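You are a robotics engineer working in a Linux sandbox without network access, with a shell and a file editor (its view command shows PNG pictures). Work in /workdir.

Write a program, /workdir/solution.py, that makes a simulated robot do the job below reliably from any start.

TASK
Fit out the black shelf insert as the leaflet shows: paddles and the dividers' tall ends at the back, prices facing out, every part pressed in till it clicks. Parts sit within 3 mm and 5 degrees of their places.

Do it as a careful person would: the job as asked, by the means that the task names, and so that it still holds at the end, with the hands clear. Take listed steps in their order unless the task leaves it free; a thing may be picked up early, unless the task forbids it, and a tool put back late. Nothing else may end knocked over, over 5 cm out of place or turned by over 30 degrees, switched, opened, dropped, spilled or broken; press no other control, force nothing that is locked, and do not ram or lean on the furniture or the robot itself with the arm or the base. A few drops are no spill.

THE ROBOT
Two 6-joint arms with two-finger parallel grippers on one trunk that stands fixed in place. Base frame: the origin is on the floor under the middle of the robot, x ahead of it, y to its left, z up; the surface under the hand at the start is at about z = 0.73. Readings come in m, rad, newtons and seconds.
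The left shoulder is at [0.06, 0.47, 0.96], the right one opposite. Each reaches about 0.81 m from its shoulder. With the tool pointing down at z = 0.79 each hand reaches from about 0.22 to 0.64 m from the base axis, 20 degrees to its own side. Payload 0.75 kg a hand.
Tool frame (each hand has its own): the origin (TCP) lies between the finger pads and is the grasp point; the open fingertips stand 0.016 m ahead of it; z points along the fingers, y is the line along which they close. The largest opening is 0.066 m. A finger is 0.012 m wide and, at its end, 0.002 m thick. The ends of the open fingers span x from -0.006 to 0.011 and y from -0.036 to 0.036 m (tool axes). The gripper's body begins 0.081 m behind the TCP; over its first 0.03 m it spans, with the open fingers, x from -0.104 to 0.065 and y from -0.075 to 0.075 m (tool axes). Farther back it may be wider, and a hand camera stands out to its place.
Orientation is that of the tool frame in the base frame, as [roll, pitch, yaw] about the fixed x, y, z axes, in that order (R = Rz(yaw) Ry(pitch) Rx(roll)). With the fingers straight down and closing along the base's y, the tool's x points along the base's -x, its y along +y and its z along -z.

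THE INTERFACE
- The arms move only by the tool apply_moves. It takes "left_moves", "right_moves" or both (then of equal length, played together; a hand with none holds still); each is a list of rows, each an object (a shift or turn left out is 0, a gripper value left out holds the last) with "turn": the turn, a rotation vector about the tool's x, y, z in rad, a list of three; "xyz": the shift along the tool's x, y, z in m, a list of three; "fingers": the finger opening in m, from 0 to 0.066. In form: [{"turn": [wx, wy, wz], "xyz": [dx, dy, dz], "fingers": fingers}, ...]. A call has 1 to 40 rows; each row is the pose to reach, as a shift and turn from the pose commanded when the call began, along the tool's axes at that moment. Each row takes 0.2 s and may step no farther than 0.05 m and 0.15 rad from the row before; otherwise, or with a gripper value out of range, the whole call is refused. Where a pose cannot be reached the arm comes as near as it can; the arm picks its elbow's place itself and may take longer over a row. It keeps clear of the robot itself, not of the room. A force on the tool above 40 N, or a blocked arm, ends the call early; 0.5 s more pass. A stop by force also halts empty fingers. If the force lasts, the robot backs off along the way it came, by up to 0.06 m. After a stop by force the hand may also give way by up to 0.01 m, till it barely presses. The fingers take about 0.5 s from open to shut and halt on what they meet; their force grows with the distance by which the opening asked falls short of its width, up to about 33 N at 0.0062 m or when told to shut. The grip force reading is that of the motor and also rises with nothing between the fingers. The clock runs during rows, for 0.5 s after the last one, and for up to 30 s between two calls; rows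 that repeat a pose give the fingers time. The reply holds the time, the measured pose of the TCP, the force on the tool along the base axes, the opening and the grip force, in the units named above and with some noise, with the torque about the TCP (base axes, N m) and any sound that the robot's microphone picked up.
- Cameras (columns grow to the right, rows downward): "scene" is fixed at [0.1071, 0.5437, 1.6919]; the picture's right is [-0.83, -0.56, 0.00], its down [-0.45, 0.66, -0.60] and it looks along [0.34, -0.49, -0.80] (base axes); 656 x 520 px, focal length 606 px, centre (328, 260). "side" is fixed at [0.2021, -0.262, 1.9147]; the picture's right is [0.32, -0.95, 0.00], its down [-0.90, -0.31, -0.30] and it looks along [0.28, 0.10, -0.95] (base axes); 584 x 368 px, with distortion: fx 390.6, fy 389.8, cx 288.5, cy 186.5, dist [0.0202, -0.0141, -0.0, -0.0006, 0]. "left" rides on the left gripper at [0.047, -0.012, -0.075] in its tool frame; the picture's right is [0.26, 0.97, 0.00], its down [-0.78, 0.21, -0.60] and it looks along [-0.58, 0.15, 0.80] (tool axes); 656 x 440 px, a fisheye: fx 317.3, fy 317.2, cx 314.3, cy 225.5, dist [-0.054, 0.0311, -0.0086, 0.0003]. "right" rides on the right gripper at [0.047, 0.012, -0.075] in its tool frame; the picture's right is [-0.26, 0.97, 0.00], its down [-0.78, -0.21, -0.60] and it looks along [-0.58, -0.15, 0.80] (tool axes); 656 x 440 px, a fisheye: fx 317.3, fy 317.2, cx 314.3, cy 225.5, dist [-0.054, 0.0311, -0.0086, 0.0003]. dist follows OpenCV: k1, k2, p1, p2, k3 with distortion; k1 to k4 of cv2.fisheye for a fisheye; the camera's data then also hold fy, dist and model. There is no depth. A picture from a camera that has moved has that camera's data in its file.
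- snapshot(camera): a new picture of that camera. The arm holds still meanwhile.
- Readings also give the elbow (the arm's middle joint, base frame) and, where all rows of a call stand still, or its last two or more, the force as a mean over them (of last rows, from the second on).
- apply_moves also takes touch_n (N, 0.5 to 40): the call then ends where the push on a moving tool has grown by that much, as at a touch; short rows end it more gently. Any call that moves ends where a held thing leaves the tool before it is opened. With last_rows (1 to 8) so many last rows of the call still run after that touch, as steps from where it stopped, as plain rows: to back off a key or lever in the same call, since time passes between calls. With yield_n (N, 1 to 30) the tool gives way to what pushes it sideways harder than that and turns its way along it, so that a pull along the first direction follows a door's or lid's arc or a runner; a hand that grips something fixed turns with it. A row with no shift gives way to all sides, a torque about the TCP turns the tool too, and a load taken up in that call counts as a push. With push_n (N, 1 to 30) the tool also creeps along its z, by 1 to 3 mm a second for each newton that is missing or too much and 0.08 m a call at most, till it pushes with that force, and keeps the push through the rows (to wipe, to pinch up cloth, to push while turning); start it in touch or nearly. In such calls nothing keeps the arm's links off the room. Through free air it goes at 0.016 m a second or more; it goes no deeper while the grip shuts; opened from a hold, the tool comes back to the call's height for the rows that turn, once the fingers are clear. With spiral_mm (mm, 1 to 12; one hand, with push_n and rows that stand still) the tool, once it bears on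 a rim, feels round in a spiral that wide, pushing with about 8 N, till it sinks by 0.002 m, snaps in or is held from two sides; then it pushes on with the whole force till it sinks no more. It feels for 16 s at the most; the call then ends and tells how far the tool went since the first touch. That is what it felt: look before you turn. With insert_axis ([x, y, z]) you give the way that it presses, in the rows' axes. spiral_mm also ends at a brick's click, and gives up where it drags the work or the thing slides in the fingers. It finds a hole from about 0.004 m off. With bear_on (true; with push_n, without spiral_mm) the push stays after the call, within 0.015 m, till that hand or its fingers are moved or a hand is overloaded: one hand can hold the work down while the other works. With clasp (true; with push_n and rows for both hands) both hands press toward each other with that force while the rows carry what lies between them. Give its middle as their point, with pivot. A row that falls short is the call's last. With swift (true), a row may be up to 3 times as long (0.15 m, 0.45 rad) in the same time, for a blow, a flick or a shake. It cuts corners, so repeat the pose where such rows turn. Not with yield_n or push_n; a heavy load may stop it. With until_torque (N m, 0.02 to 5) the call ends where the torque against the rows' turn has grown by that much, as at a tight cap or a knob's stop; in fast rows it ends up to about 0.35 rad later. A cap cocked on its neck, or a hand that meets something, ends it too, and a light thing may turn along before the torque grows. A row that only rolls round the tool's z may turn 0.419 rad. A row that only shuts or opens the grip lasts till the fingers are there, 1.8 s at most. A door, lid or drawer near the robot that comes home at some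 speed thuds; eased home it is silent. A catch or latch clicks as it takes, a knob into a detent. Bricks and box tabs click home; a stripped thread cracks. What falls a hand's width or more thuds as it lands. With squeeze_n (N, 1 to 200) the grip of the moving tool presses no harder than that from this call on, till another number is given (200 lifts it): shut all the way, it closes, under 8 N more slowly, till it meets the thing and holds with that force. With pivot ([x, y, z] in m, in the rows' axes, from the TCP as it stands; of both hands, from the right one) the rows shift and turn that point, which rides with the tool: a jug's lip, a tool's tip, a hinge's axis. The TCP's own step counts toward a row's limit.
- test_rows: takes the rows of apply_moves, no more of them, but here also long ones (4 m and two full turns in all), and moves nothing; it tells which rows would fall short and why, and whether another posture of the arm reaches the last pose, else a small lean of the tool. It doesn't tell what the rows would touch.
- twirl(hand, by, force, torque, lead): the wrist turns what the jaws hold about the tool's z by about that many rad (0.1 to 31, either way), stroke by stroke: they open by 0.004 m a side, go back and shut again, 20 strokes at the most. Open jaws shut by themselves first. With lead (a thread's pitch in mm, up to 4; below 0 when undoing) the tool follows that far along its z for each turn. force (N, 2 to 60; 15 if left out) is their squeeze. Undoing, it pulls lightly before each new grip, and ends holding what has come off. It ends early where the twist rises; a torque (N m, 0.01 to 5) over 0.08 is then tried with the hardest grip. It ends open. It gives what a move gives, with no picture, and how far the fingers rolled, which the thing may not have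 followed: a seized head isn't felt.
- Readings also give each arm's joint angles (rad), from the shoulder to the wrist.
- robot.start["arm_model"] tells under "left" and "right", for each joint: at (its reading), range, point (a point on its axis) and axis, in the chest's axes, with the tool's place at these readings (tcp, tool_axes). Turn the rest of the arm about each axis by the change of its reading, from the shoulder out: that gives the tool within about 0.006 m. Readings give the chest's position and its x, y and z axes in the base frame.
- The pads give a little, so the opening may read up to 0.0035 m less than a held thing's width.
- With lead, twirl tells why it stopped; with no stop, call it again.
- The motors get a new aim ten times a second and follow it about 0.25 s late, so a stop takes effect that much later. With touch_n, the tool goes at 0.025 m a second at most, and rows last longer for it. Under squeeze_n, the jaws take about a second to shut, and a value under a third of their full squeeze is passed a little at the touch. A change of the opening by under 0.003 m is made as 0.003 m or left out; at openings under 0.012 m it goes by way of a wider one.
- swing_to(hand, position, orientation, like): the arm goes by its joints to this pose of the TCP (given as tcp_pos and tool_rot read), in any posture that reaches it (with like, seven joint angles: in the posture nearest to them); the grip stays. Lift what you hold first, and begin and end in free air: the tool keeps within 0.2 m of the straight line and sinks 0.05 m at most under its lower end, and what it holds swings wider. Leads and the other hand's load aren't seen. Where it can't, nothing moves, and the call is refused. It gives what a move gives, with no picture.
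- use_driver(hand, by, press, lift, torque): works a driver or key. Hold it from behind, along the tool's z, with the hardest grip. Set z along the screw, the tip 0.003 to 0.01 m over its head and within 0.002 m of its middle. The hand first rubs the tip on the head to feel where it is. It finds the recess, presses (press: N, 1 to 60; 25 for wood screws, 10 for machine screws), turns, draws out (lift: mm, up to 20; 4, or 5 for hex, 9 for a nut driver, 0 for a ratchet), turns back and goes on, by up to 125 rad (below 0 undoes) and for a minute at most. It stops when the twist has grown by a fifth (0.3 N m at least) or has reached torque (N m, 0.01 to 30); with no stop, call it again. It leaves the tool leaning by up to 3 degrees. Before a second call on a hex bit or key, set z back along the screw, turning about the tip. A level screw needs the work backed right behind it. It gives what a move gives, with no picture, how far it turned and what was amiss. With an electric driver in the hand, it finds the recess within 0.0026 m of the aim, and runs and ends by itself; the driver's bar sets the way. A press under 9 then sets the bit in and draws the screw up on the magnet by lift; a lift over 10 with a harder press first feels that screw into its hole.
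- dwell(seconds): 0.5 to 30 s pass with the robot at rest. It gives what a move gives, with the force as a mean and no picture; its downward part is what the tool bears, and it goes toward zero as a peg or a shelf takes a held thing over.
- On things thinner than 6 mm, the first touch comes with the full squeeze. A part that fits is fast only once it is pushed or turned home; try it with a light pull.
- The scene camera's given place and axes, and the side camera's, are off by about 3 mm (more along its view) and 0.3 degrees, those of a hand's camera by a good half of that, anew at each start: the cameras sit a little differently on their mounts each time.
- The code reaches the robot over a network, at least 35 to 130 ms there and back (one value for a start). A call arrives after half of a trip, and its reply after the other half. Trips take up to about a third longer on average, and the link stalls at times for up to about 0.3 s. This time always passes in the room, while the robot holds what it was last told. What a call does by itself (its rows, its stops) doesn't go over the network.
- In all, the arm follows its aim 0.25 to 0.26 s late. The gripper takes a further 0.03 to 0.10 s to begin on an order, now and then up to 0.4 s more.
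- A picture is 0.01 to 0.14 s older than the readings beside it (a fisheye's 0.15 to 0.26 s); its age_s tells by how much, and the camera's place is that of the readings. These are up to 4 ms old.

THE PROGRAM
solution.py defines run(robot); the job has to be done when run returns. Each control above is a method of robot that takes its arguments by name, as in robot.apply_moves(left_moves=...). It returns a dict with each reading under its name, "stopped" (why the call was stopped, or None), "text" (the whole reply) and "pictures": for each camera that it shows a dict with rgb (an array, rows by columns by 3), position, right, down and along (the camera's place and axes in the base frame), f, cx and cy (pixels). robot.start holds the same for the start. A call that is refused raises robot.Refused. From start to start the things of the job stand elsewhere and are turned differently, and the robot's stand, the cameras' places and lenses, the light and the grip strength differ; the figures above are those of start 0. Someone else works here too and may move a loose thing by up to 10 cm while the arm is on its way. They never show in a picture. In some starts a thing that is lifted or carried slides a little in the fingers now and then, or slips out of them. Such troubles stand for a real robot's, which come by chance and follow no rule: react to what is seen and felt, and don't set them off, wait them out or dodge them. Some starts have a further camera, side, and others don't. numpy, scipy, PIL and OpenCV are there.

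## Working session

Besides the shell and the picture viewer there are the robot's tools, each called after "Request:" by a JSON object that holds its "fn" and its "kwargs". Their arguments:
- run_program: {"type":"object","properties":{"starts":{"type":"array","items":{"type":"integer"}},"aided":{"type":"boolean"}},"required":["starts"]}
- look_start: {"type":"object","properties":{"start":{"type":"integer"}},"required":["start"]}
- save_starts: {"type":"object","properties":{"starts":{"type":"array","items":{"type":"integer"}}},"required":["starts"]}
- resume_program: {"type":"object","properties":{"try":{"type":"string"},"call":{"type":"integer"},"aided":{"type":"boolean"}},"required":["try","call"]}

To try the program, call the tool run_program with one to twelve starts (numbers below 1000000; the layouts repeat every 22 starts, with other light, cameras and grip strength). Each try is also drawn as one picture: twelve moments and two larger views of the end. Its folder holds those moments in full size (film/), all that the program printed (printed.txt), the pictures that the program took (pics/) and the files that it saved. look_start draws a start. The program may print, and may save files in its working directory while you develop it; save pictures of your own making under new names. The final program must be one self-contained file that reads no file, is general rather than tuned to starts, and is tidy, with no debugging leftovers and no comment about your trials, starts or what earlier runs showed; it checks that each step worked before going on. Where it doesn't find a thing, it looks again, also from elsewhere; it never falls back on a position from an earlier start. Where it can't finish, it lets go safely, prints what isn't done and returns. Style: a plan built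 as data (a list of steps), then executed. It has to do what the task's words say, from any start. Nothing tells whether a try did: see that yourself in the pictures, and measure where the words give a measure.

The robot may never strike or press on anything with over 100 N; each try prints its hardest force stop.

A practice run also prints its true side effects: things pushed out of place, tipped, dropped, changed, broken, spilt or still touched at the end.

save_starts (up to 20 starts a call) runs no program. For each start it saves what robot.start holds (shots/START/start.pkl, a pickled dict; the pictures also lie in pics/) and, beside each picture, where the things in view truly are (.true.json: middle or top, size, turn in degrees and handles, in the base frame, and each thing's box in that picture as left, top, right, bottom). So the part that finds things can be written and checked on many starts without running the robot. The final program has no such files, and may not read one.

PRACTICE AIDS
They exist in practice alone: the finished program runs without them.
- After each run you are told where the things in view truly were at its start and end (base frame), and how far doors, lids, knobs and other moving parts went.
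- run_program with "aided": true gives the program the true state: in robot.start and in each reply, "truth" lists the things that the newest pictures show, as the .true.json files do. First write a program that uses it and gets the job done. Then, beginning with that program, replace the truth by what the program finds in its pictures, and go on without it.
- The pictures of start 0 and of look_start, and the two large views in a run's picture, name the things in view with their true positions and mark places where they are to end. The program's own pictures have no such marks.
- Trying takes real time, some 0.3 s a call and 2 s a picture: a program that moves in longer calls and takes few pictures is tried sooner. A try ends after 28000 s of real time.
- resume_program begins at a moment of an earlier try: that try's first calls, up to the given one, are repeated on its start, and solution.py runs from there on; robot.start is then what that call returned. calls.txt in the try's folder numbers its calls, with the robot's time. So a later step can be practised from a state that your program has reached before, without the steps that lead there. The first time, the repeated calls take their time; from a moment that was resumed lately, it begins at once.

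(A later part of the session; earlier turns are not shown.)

```bash
cd /workdir/dev; ls; ls src; wc -l src/*.py
```

```text
an1.pkl
an1.py
an2.py
an3.py
ba.py
base.py
cal1.pkl
cal2.pkl
cal3.pkl
cat2.py
dbg.py
divider.pkl
e.tmp.py
e1.py
e2.py
e3.py
e4.py
e5.py
e6.py
e7.py
e8.py
ed.py
fake.py
g1.py
g2.py
gen.py
gen2.py
geo0.pkl
geom.py
grip.pkl
ins.pkl
ins2.pkl
ins3.pkl
k8.pkl
l24.pkl
lib.py
lib_new.py
lib_old.py
m_ins.py
m_ins2.py
m_ins3.py
m_parts.py
mk.py
mkstate.py
o1.txt
o2.txt
p.out
q.pkl
sb.sh
src
st.py
st2.py
st3.py
st4.py
state.py
stop.pkl
t1.py
t10.py
t11.py
t12.py
t13.py
t14.py
t15.py
t16.py
t17.py
t18.py
t19.py
t2.py
t20.py
t21.py
t22.py
t23.py
t24.py
t25.py
t26.py
t27.py
t28.py
t29.py
t3.py
t30.py
t4.py
t5.py
t6.py
t7.py
t8.py
t9.py
tab.py
tag.pkl
things1.pkl
things16.pkl
track.pkl
u.py
v.py
v015
v018b
v020
v025
v027
v028
v2.py
v3.py
views.py
x1.py
x10.py
x11.py
x2.py
x3.py
x4.py
x5.py
x6.py
x7.py
x8.py
x9.py
xdrop.py
y1.py
y2.py
y3.py
a_core.py
b_shapes.py
c_arm.py
d_vision.py
e_find.py
f_room.py
g_plan.py
h_eyes.py
i_hands.py
j_fit.py
k_job.py
   160 src/a_core.py
   192 src/b_shapes.py
   179 src/c_arm.py
   269 src/d_vision.py
   330 src/e_find.py
   159 src/f_room.py
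   349 src/g_plan.py
   290 src/h_eyes.py
   164 src/i_hands.py
   173 src/j_fit.py
   154 src/k_job.py
  2419 total
```

```bash
cd /workdir/dev; cat mk.py; diff -r v028 src | head -50
```

```text
import glob,sys,os,re
os.chdir('/workdir/dev')
parts=[open(f).read().strip('\n') for f in sorted(glob.glob('src/*.py'))]
src='\n\n\n'.join(parts)+'\n'
open('lib.py','w').write(src)
for f in sys.argv[1:]: src+='\n\n'+open(f).read()
if not sys.argv[1:]:
    src=re.sub(r'(?m)^ +trace\(.*\n','',src.replace('def trace(*what):\n    pass\n\n\n',''))
    assert 'trace' not in src
compile(src,'solution.py','exec')
open('/workdir/solution.py','w').write(src)
print(len(src.splitlines()),'lines')
diff -r v028/e_find.py src/e_find.py
146c146
<         paint = np.minimum([self.paint(wanted, level) for level in levels], 0.6) / 0.6
---
>         paint = np.minimum(np.float32([self.paint(wanted, level) for level in levels]) / 0.6, 1)
148c148
<         penalty = 0.3 * (gaps < -0.001) + 0.15 * (1 - paint)
---
>         penalty = np.float32(0.3) * (gaps < -0.001) + 0.15 * (1 - paint)
```

```bash
cd /workdir/dev; python3 mk.py; sed -n 1,560p /workdir/solution.py
```

```text
2414 lines
"""Fits out the shelf insert with tracks, dividers, front stops and lane tags, as the leaflet shows.

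The arms calibrate themselves on the insert, the parts are found by matching their edges in the
hand cameras' pictures, and a planner chooses the grips and regrips that bring each to its seat.
Lengths are in m and angles in rad, except in the shape tables, which are in mm.
"""
import contextlib
import copy
import functools
import itertools
from collections import namedtuple

import cv2
import numpy as np
from scipy.linalg import block_diag
from scipy.ndimage import gaussian_filter, minimum_filter1d
from scipy.optimize import least_squares
from scipy.sparse.csgraph import dijkstra
from scipy.spatial import ConvexHull
from scipy.spatial.transform import Rotation

MM = 0.001
DEG = np.pi / 180
X, Y, Z = range(3)
UP = np.array([0.0, 0.0, 1.0])


class Setback(Exception):
    """A step did not work as planned; it may be tried again after a new look."""


class Lost(Setback):
    """A part is not where it was thought to be."""

    def __init__(self, part):
        super().__init__(f'the {part.kind} is not where it was')
        self.part = part


# ---------------------------------------------------------------- poses
# All of these also take stacks of poses.

def rot(axis, angle):
    angle = np.asarray(angle, float)
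    i, j = (axis + 1) % 3, (axis + 2) % 3
    out = np.zeros(angle.shape + (3, 3))
    out[..., axis, axis] = 1
    out[..., i, i] = out[..., j, j] = np.cos(angle)
    out[..., j, i] = np.sin(angle)
    out[..., i, j] = -np.sin(angle)
    return out


def pose(rotation=np.eye(3), position=(0, 0, 0)):
    rotation, position = np.asarray(rotation, float), np.asarray(position, float)
    out = np.zeros(np.broadcast_shapes(rotation.shape[:-2], position.shape[:-1]) + (4, 4))
    out[..., :3, :3], out[..., :3, 3], out[..., 3, 3] = rotation, position, 1
    return out


def shift(position):
    return pose(position=position)


def inverse(frame):
    back = np.swapaxes(frame[..., :3, :3], -1, -2)
    return pose(back, -(back @ frame[..., :3, 3:])[..., 0])


def moved(frame, points):
    points = np.asarray(points, float)
    origin = frame[..., :3, 3] if points.ndim == 1 else frame[..., None, :3, 3]
    return points @ np.swapaxes(frame[..., :3, :3], -1, -2) + origin


def from_twist(twist):
    """The pose for a rotation vector followed by a shift."""
    twist = np.asarray(twist, float)
    return pose(Rotation.from_rotvec(twist[..., :3]).as_matrix(), twist[..., 3:])


def to_twist(frame):
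    return np.concatenate([Rotation.from_matrix(frame[..., :3, :3]).as_rotvec(), frame[..., :3, 3]], -1)


def length(vectors):
    return np.linalg.norm(vectors, axis=-1)


def unit(vectors):
    return vectors / (length(vectors)[..., None] + 1e-12)


def apart(first, second):
    """The distance and the angle between two poses."""
    twist = to_twist(inverse(first) @ second)
    return length(twist[..., 3:]), length(twist[..., :3])


# ---------------------------------------------------------------- kinematics
# Joints: waist, shoulder, elbow, forearm roll, wrist bend, tool roll. The wrist is only ever bent
# one way, so that each pose has one posture and no path crosses the wrist's singularity.

UPPER_ARM, FOREARM, HAND_LENGTH, ELBOW_SET = 0.30594, 0.3, 0.1997, 0.1974
JOINT_LOW = np.array([-1.9, -1.2, 0.52, -2.9, 0.2, -2.9])
JOINT_HIGH = np.array([1.9, 1.19, 2.9, 2.9, 2.08, 2.9])


def links(q):
    """Frames of upper arm, forearm and tool, seen from the shoulder; z runs along each."""
    q = np.asarray(q, float)
    waist = rot(Z, q[..., 0])
    upper = waist @ rot(Y, q[..., 1] + ELBOW_SET)
    fore = waist @ rot(Y, q[..., 1] + q[..., 2]) @ rot(Z, q[..., 3])
    tool = fore @ rot(Y, q[..., 4]) @ rot(Z, q[..., 5])
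    elbow = UPPER_ARM * upper[..., Z]
    return pose(upper), pose(fore, elbow), pose(tool, elbow + FOREARM * fore[..., Z] + HAND_LENGTH * tool[..., Z])


def posture(tool):
    """The joint angles for a tool pose seen from the shoulder; NaN where it is out of reach."""
    wrist = tool[..., :3, 3] - HAND_LENGTH * tool[..., :3, Z]
    with np.errstate(invalid='ignore'):
        bend = np.arccos(((wrist ** 2).sum(-1) - UPPER_ARM ** 2 - FOREARM ** 2) / (2 * UPPER_ARM * FOREARM))
    waist = np.arctan2(wrist[..., Y], wrist[..., X])
    lean = (np.arctan2(length(wrist[..., :2]), wrist[..., Z])
            - np.arctan2(FOREARM * np.sin(bend), UPPER_ARM + FOREARM * np.cos(bend)))
    rest = rot(Y, -lean - bend) @ rot(Z, -waist) @ tool[..., :3, :3]
    return np.stack([waist, lean - ELBOW_SET, bend + ELBOW_SET, np.arctan2(rest[..., 1, 2], rest[..., 0, 2]),
                     np.arccos(np.clip(rest[..., 2, 2], -1, 1)), np.arctan2(rest[..., 2, 1], -rest[..., 2, 0])], -1)


def joint_room(q):
    """How far the nearest joint is from the end of its usable range; negative beyond it."""
    return np.nan_to_num(np.minimum(q - JOINT_LOW, JOINT_HIGH - q).min(-1), nan=-1.0)


def joint_lines(q):
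    """The direction of each joint's axis and a point on it."""
    upper, fore, tool = links(q)
    wrist = moved(fore, [0, 0, FOREARM])
    axes = [UP, upper[:3, Y], upper[:3, Y], fore[:3, Z], fore[:3, Y], tool[:3, Z]]
    return np.array(axes), np.array([np.zeros(3), np.zeros(3), fore[:3, 3], wrist, wrist, wrist])


def joint_torques(q, point, force):
    axes, points = joint_lines(q)
    return (axes * np.cross(point - points, force)).sum(1)


def weight_torques(q):
    upper, fore, tool = links(q)
    masses = [(0.8, moved(upper, [0, 0, 0.214]), 2), (0.73, moved(fore, [0, 0, 0.189]), 4),
              (0.71, moved(tool, [-0.02, 0, -0.104]), 6)]
    return sum(joint_torques(q, centre, -9.81 * mass * UP) * (np.arange(6) < carriers)
               for mass, centre, carriers in masses)


# ---------------------------------------------------------------- shapes

def box(xs, ys, zs):
    return np.array(list(itertools.product(xs, ys, zs)), float)


def prism(axis, ends, outline):
    return np.array([np.insert(np.array(corner, float), axis, end) for end in ends for corner in outline])


class Shape:
    """A union of convex solids, each given by its corners in mm; shades tell paints apart."""

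    def __init__(self, solids, shades=None, step=3):
        self.solids = [np.asarray(solid, float) * MM for solid in solids]
        self.shades = np.zeros(len(solids)) if shades is None else np.array(shades)
        faces = [np.unique(ConvexHull(solid).equations.round(7) + 0.0, axis=0) for solid in self.solids]
        most = max(map(len, faces))
        self.planes = np.array([face[np.minimum(np.arange(most), len(face) - 1)] for face in faces])
        self.corners = np.vstack(self.solids)
        self.low, self.high = self.corners.min(0), self.corners.max(0)
        self.middle = (self.low + self.high) / 2
        points, tangents = [], []
        for solid, face in zip(self.solids, faces):
            touching = np.abs(solid @ face[:, :3].T + face[:, 3]) < 1e-6
            for i, j in itertools.combinations(range(len(solid)), 2):
                if (touching[i] & touching[j]).sum() >= 2:
                    count = max(1, round(length(solid[j] - solid[i]) / (step * MM)))
                    points += list(solid[i] + np.outer((np.arange(count) + 0.5) / count, solid[j] - solid[i]))
                    tangents += [unit(solid[j] - solid[i])] * count
        outside = self.distance(np.array(points)) > -1e-5
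        self.points, self.tangents = np.array(points)[outside], np.array(tangents)[outside]

    def some_points(self, count):
        """About so many points along the edges."""
        return self.points[::len(self.points) // count]

    def distance(self, points, limit=1.0):
        """A lower bound of the points' distance from the shape; it is close where below the limit."""
        flat = np.ascontiguousarray(points.reshape(-1, 3).T)
        out = np.maximum(self.low[:, None] - flat, flat - self.high[:, None]).max(0)
        near = np.nonzero(out < limit)[0]
        for some in np.array_split(near, len(near) // 2000 + 1):
            heights = self.planes[..., :3] @ flat[:, some] + self.planes[..., 3:]
            out[some] = np.maximum(out[some], heights.max(1).min(0))
        return out.reshape(points.shape[:-1])

    def cast(self, eye, rays):
        """Where rays first meet the shape: the range, the face's normal and its shade."""
        height = self.planes[..., :3] @ eye + self.planes[..., 3]
        slope = self.planes[..., :3] @ rays.T
        crossing = -height[..., None] / np.where(slope == 0, 1e-12, slope)
        entries = np.where(slope < 0, crossing, -np.inf)
        enter, leave = entries.max(1), np.where(slope >= 0, crossing, np.inf).min(1)
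        enter = np.where((enter < leave) & (enter > 0), enter, 9.0)
        each, solid = np.arange(len(rays)), enter.argmin(0)
        return enter[solid, each], self.planes[solid, entries[solid, :, each].argmax(1), :3], self.shades[solid]

    def skin(self, step):
        """Points all over the surface, about this many mm apart."""
        points = [self.corners]
        for solid in self.solids:
            for a, b, c in solid[ConvexHull(solid).simplices]:
                count = int(max(length(b - a), length(c - a), length(c - b)) / (0.5 * step * MM)) + 1
                i, j = np.triu_indices(count + 1)
                points.append(a + np.outer(i, b - a) / count + np.outer(j - i, c - a) / count)
        points = np.vstack(points)
        points = points[self.distance(points) > -1e-5]
        return points[np.unique(np.floor(points / (step * MM)), axis=0, return_index=True)[1]]

    def resting(self, down):
        """The pose, with its middle over the origin, in which it lies on the side that is nearest to down."""
        faces = ConvexHull(self.corners).equations
        face = faces[(faces[:, :3] @ down).argmax()]
        turn = Rotation.align_vectors([-UP], [face[:3]])[0].as_matrix()
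        return pose(turn, np.r_[-(turn @ self.middle)[:2], -face[3]])


class Thing:
    """Something in the room. Its x points to its back, y to its left and z up from its underside."""

    def __init__(self, kind, frame, shape=None):
        self.kind, self.frame, self.shape = kind, frame, shape or SHAPES[kind]
        self.colour, self.seated = None, False

    @property
    def middle(self):
        return moved(self.frame, self.shape.middle)

    @property
    def loose(self):
        return self.kind in PARTS and not self.seated

    def distance(self, points, limit=1.0):
        return self.shape.distance(moved(inverse(self.frame), points), limit)

    def cast(self, eye, rays):
        return self.shape.cast(moved(inverse(self.frame), eye), rays @ self.frame[:3, :3])


PARTS = ('track', 'divider', 'stop', 'tag')
LANES = (70, 0, -70)
DIVIDER_LINES = (105, 35, -35, -105)
STOP_ROW, TAG_ROW = -90.5, -121
INSERT_HEIGHT = 22
RACK_SLOTS, RACK_FLOOR = (88, 0, -88), 8
LEAFLET_LEAN = 30 * DEG
LEAFLET_LANES, LEAFLET_TAG_ROW = (-95, -127, -159), 25


def insert_shape():
    def ridge(middle, width, eaves, top, flat):
        return [(middle + side * span / 2, z) for side in (-1, 1)
                for span, z in ((width, 0), (width, eaves), (flat, top))]

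    def wall(inner, side, width, flat):
        return [(inner + side * out, z) for out, z in ((0, 0), (0, 4), (width - flat, 7), (width, 7), (width, 0))]

    ribs = []
    for side in (-1, 1):
        ribs.append(prism(Y, (-125, 125), ridge(side * 78.5, 6, 5, 8, 2.3)))
        ribs.append(prism(X, (53, 77.5), ridge(side * 117.5, 4, 4.4, 7, 1.7)))
        ribs.append(ribs[-1] * [-1, 1, 1])
        for lane in LANES:
            ribs.append(prism(X, (53, 77.5), ridge(lane + side * 22.5, 4, 4.4, 7, 1.7)))
            ribs.append(ribs[-1] * [-1, 1, 1])
            ribs.append(prism(X, (-99.5, -78.5), wall(lane + side * 20.5, side, 4, 2.3)))
            ribs.append(prism(X, (-128, -114), wall(lane + side * 29.5, side, 3, 1.5)))
            ribs.append(prism(Y, (lane - 29.5, lane + 29.5), wall(TAG_ROW + side * 4, side, 3, 1.5)))
    ribs += [prism(Y, (lane - 24.5, lane + 24.5), wall(-99.5, -1, 4, 2.3)) for lane in LANES]
    return Shape([box((-128.4, 80.5), (-125, 125), (-INSERT_HEIGHT, 0))] + ribs, [0.4] + [1.2] * len(ribs), step=5)


def leaflet_shape():
    def paint(layer, outline):
        return prism(X, (-0.05 * layer, 1), outline)

    def patch(layer, ys, zs):
        return paint(layer, list(itertools.product(ys, zs)))

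    solids = [box((0, 3), (-210, 210), (0, 305)), patch(1, (-185, -70), (21, 117)),
              paint(1, [(193, 206), (168, 237), (107, 217), (105, 205), (132, 183)])]
    solids += [patch(2, (lane - 20.5, lane - 11.5), (46, 115)) for lane in LEAFLET_LANES + (-63,)]
    return Shape([solid @ rot(Y, LEAFLET_LEAN).T for solid in solids], [0, 1, 1] + [0] * 4, step=8)


GUSSET = [(46, 1), (68.4, 1), (68.4, 26), (48, 45), (46, 45)]
SHAPES = {
    'insert': insert_shape(),
    'brackets': Shape([box((x - 12, x + 12), (-148, 148), (-INSERT_HEIGHT, -17)) for x in (-90, 50)]),
    'leaflet': leaflet_shape(),
    'rack': Shape([box((-22, 22), (-125, 125), (0, RACK_FLOOR))]
                  + [box((-8, 8), (slot - 33.5, slot + 33.5), (1, 18)) for slot in RACK_SLOTS], step=5),
    'track': Shape([box((-75, 75), (-20, 20), (0, 6)), box((41.5, 46.7), (-19, 19), (1, 57.4)),
                    prism(Y, (8, 10.6), GUSSET), prism(Y, (-10.6, -8), GUSSET)]),
    'divider': Shape([box((-75, 75), (-10, 10), (0, 4)),
                      prism(Y, (-2, 2), [(-75, 1), (75, 1), (75, 60), (-30, 60), (-75, 30)])]),
    'stop': Shape([box((-8.5, 8.5), (-20, 20), (0, 9)), box((-1.75, 1.75), (-29, 29), (8.4, 51.6))], step=2),
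    'tag': Shape([box((-3.5, 3.5), (-29, 29), (0, 38))], step=2),
}

# The hand, in the tool's frame. A finger's sections are z, x from and to, and y from and to, counted from its pad.
FINGER_SECTIONS = [(16, -3.5, 10, 0, 2.5), (-20, -17, 17, 2, 19.5), (-42, -26, 25, 4, 26), (-55, -27, 28, 4, 27),
                   (-74, -22, 22, 4, 27)]
FINGER = np.vstack([box(section[1:3], section[3:], section[:1]) for section in FINGER_SECTIONS])
FINGERTIP, PAD = np.array([[3.2, 0, 16], [3.2, 0, 10]]) * MM
PALM = [np.vstack([box((-22, 18), (-76, 76), (-110, -72)), box((-35, 28), (-30, 30), (-110, -72))]),
        box((-115, -58), (-24, 24), (-142, -88)), box((-60, -25), (-15, 15), (-140, -105)),
        box((25, 65), (-24, 24), (-96, -71)), box((-30, 30), (-30, 30), (-205, -110))]
LINKS = [Shape([box((-45, 30), (-35, 35), (0, 330))]), Shape([box((-32, 32), (-36, 36), (-20, 255))])]
FINGER_SKIN = Shape([FINGER]).skin(4)
FINGER_SKIN = np.vstack([FINGER_SKIN[FINGER_SKIN[:, Z] > -0.02], [p for p in Shape([FINGER]).skin(8) if p[Z] < -0.018]])
PALM_SKIN = Shape(PALM).skin(14)
LINK_SKINS = [link.skin(35) for link in LINKS]
FINGER_MARGINS = np.interp(FINGER_SKIN[:, Z], [-0.05, 0.005], [4, 0.7])
HAND_MARGINS = np.r_[FINGER_MARGINS, FINGER_MARGINS, np.full(len(PALM_SKIN), 7)] * MM


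def hand_skin(gap):
    finger = FINGER_SKIN + [0, gap / 2, 0]
    return np.vstack([finger, finger * [1, -1, 1], PALM_SKIN])


@functools.lru_cache(None)
def hand_shape(gap_mm):
    finger = FINGER + [0, gap_mm / 2, 0]
    return Shape([finger, finger * [1, -1, 1]] + PALM, step=50)


def hand_bottom(tools, gap):
    """The height of the hand's lowest corner in each of these poses."""
    return (tools[:, Z, :3] @ hand_shape(round(gap / MM)).corners.T + tools[:, Z, 3:]).min(1)


# ---------------------------------------------------------------- arm control

SHOULDER = np.array([0.06, 0.47, 0.96])
OPEN = 0.066
STIFFNESS = np.array([60.0, 265.0, 400.0, 78.0, 110.0, 15.0])
RUN_IN = np.array([5, 8, 14, 20, 20, 20]) * 1e-3
FAST = 0.21

Held = namedtuple('Held', 'part grip place')  # the grip as planned, and the part's true place in the tool's frame


class Lag:
    """How far a joint rests from its aim, by sag and friction; it is learnt while the arm moves."""

    START = np.array([[0, 0, -2.5, 0], [0, 3.5, -7, -1.8], [0, 2.5, -5, -0.6],
                      [0, 13, -2.5, 0], [0, 8, -4, 0], [0, 0, -2, 0]]) * 1e-3
    DOUBT = np.array([[1, 0, 2, 0], [3, 1, 4, 0.8], [2, 1, 3, 1], [1, 5, 2, 2], [1, 8, 2, 2], [1, 10, 2, 2]]) * 1e-3
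    SCATTER = 2e-3

    def __init__(self):
        self.weights = self.START.copy()
        self.spread = np.array([np.diag(doubt ** 2) for doubt in self.DOUBT])

    @staticmethod
    def terms(q, way):
        load = weight_torques(q)
        return np.stack([np.ones(6), load, way, way * np.abs(load)], 1)

    def __call__(self, q, way):
        return (self.weights * self.terms(q, way)).sum(1)

    def learn(self, q, way, seen, joints):
        terms, miss = self.terms(q, way), seen - self(q, way)
        for j in np.nonzero(joints)[0]:
            reach = self.spread[j] @ terms[j]
            gain = reach / (terms[j] @ reach + self.SCATTER ** 2 + miss[j] ** 2 / 4)
            self.weights[j] += gain * miss[j]
            self.spread[j] -= np.outer(gain, reach)


class Arm:
    """One arm. Its postures q are true joint angles: the readings plus the calibrated offsets."""

    def __init__(self, robot, name):
        self.robot, self.name = robot, name
        self.side = 1 if name == 'left' else -1
        self.shoulder = shift(SHOULDER * [1, self.side, 1])
        self.base, self.offset = self.shoulder, np.zeros(6)
        self.camera = self.given_camera = None
        self.lag = Lag()
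        self.held = None
        self.clicked = False
        self.take(robot.start)
        self.aim, self.astray = self.reading.copy(), False

    def take(self, reply):
        rotation = Rotation.from_euler('xyz', reply[self.name + '_tool_rot']).as_matrix()
        self.read_tool = pose(rotation, reply[self.name + '_tcp_pos'])
        self.reading = posture(inverse(self.shoulder) @ self.read_tool)
        self.gap = reply[self.name + '_finger_gap']
        self.force = np.array(reply[self.name + '_ft_force'])
        self.clicked |= any(sound in str(reply.get('heard')) for sound in ('snap', 'click'))
        if self.held:
            self.held.part.frame = self.tool() @ self.held.place

    @property
    def q(self):
        return self.reading + self.offset

    def tool(self, q=None):
        return self.base @ links(self.q if q is None else q)[2]

    def solve(self, tool):
        return posture(inverse(self.base) @ tool)

    def skin(self, q, gap=None):
        """Points on the hand, then on the two links, in these postures."""
        upper, fore, tool = (self.base @ frame for frame in links(q))
        return np.concatenate([moved(tool, hand_skin(self.gap if gap is None else gap)),
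                               moved(upper, LINK_SKINS[0]), moved(fore, LINK_SKINS[1])], -2)

    def grasps(self, width):
        """Whether the fingers have halted on something this wide."""
        return max(width - 0.004, 0.0008) < self.gap < width + 0.003

    def load(self):
        """Points on the held part, in the tool's frame."""
        return self.held and moved(self.held.place, self.held.part.shape.points[::2])

    def bodies(self, q=None, gap=None):
        frames = [self.base @ frame for frame in links(self.q if q is None else q)]
        shapes = LINKS + [hand_shape(round((self.gap if gap is None else gap) / MM))]
        return [Thing('arm', frame, shape) for frame, shape in zip(frames, shapes)]

    def aim_for(self, q, way=np.zeros(6)):
        """The aim that brings the joints to q when they turn this way; with no way, that rests them there."""
        return q - self.offset - self.lag(q, way)

    def rows(self, aims, speeds):
        """Cuts a line through joint aims into rows, within what a row may step."""
        aims, speeds = np.array([self.aim] + list(aims)), np.array(speeds)
        tools = links(np.linspace(aims[:-1], aims[1:], 9))[2]
        distance, angle = (8 * step.reshape(8, -1).max(0)
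                           for step in apart(tools[:-1].reshape(-1, 4, 4), tools[1:].reshape(-1, 4, 4)))
        angle = np.maximum(angle, np.abs(np.diff(aims, axis=0)).max(1))
        durations = np.maximum(distance / (0.2 * speeds), angle / np.minimum(1.2 * speeds, 0.13))
        times = np.cumsum(np.r_[0, durations + 1e-9])
        ticks = np.linspace(0, times[-1], int(times[-1]) + 2)[1:]
        return [np.array([np.interp(tick, times, joint) for joint in aims.T]) for tick in ticks]

    def play(self, rows, fingers=None):
        """Sends these joint aims as rows, in as few calls as it can."""
        while rows:
            twists = to_twist(inverse(links(self.aim)[2]) @ links(np.array(rows[:40]))[2])
            count = int(np.cumprod(length(twists[:, :3]) < 2.8).sum())
            moves = [{'turn': twist[:3].tolist(), 'xyz': twist[3:].tolist()} for twist in twists[:count]]
            if fingers is not None:
                moves[0]['fingers'] = float(fingers)
            self.follow(self.robot.apply_moves(**{self.name + '_moves': moves}), rows[count - 1])
            rows = rows[count:]

    def follow(self, reply, aim):
        """Takes in the reply to a move to this aim."""
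        self.take(reply)
        if reply['stopped']:
            self.aim, self.astray = self.aim_for(self.q), True
            raise Setback(f'the {self.name} arm was stopped: {reply["stopped"]}')
        self.aim = aim

    def go(self, path, speed, free=True):
        """Follows a path of postures and rests at its end. Speed is one number or one for each leg."""
        here, aims, speeds, run = self.q, [], [], np.zeros(6)
        for q, pace in zip(path, np.broadcast_to(speed, len(path))):
            way = np.sign(q - here)
            aims += [self.aim_for(here, way), self.aim_for(q, way)]
            speeds += [FAST, pace]
            run, here = run * (np.sign(run) == way) + q - here, q
        rows = self.rows(aims, speeds)
        rest = self.aim_for(here)
        self.play(rows + [rows[-1]] * 3 + [(rows[-1] + rest) / 2, rest])
        if free:
            self.lag.learn(here, way, self.reading - rows[-1], np.abs(run) > RUN_IN)

    def line(self, tool, start=None):
        """The postures along a straight move of the tool."""
        start = self.tool() if start is None else start
        twist = to_twist(inverse(start) @ tool)
        shares = np.linspace(0, 1, int(length(twist[3:]) / 0.012 + length(twist[:3]) / 0.1) + 2)[1:]
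        return self.solve(start @ from_twist(np.outer(shares, twist)))

    def slide(self, tool, speed=0.05, free=True):
        """Moves the tool in a straight line; a move that may touch something is not free."""
        path = self.line(tool)
        if joint_room(path).min() < -0.12:
            raise Setback(f'the {self.name} arm cannot reach that')
        self.go(path, speed, free)

    def swing(self, q):
        """Goes to a posture by the joints, which also makes the aim known again after a stop."""
        aim = self.aim_for(q)
        tool = self.shoulder @ links(aim)[2]
        like = np.insert(aim * np.where([1, 0, 0, 1, 0, 1], -self.side, 1), 2, 0)
        self.follow(self.robot.swing_to(hand=self.name, position=tool[:3, 3].tolist(), like=like.tolist(),
                                        orientation=Rotation.from_matrix(tool[:3, :3]).as_euler('xyz').tolist()), aim)
        self.astray = False

    def grip(self, opening):
        self.play([self.aim] * 2, opening)

    def relax(self):
        """Stops pressing on whatever it touches."""
        self.play(self.rows([self.aim_for(self.q)], [0.1]))

    def press(self, force):
        """Pushes straight down at the fingertips with about this force."""
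        q = self.q
        torques = joint_torques(q, moved(links(q)[2], PAD), -force * UP)
        pushed = self.aim_for(q, np.sign(torques) * [0, 1, 1, 0, 0, 0]) + torques / STIFFNESS
        self.play(self.rows([pushed], [0.025]) + [pushed] * 2)


# ---------------------------------------------------------------- seeing

IMAGE_CIRCLE = 1.0
FREE_SIGHT = 5000
EDGE_WEIGHT = 0.25  # per square pixel; the points along one edge err together
ARM_DOT_SIZES = np.r_[np.tile(np.where(FINGER_SKIN[:, Z] > -0.02, 3.2, 6), 2), np.full(len(PALM_SKIN), 12),
                      np.full(sum(map(len, LINK_SKINS)), 30)] * MM
CAMERA_DOUBT = np.array([0.003] * 3 + [0.0006] * 3)
FIXED_CAMERA_DOUBT = np.array([0.006] * 3 + [0.004] * 3)
UNCALIBRATED_DOUBT = np.array([0.06] * 3 + [0.015] * 3)

Edges = namedtuple('Edges', 'points pixels normals contrast')


def sample(image, pixels, how=cv2.INTER_LINEAR):
    """The image's values at these pixels; zero outside it."""
    flat = np.clip(pixels, -9, 9999).reshape(-1, 2).astype(np.float32)
    rows = np.resize(flat, (len(flat) // 1000 + 1, 1000, 2))
    values = cv2.remap(image, rows, None, how).reshape((-1,) + image.shape[2:])
    return values[:len(flat)].reshape(pixels.shape[:-1] + image.shape[2:])


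def edge_field(image):
    """The edges' directions as doubled angles, each with a strength that levels off at one."""
    gx, gy = (np.atleast_3d(cv2.Sobel(image, cv2.CV_32F, *order)) / 8 for order in ((1, 0), (0, 1)))
    xx, yy, xy = (gx * gx).mean(2), (gy * gy).mean(2), (gx * gy).mean(2)
    return np.dstack([xx - yy, 2 * xy]) / (xx + yy + 2.0 ** 2)[..., None]
```

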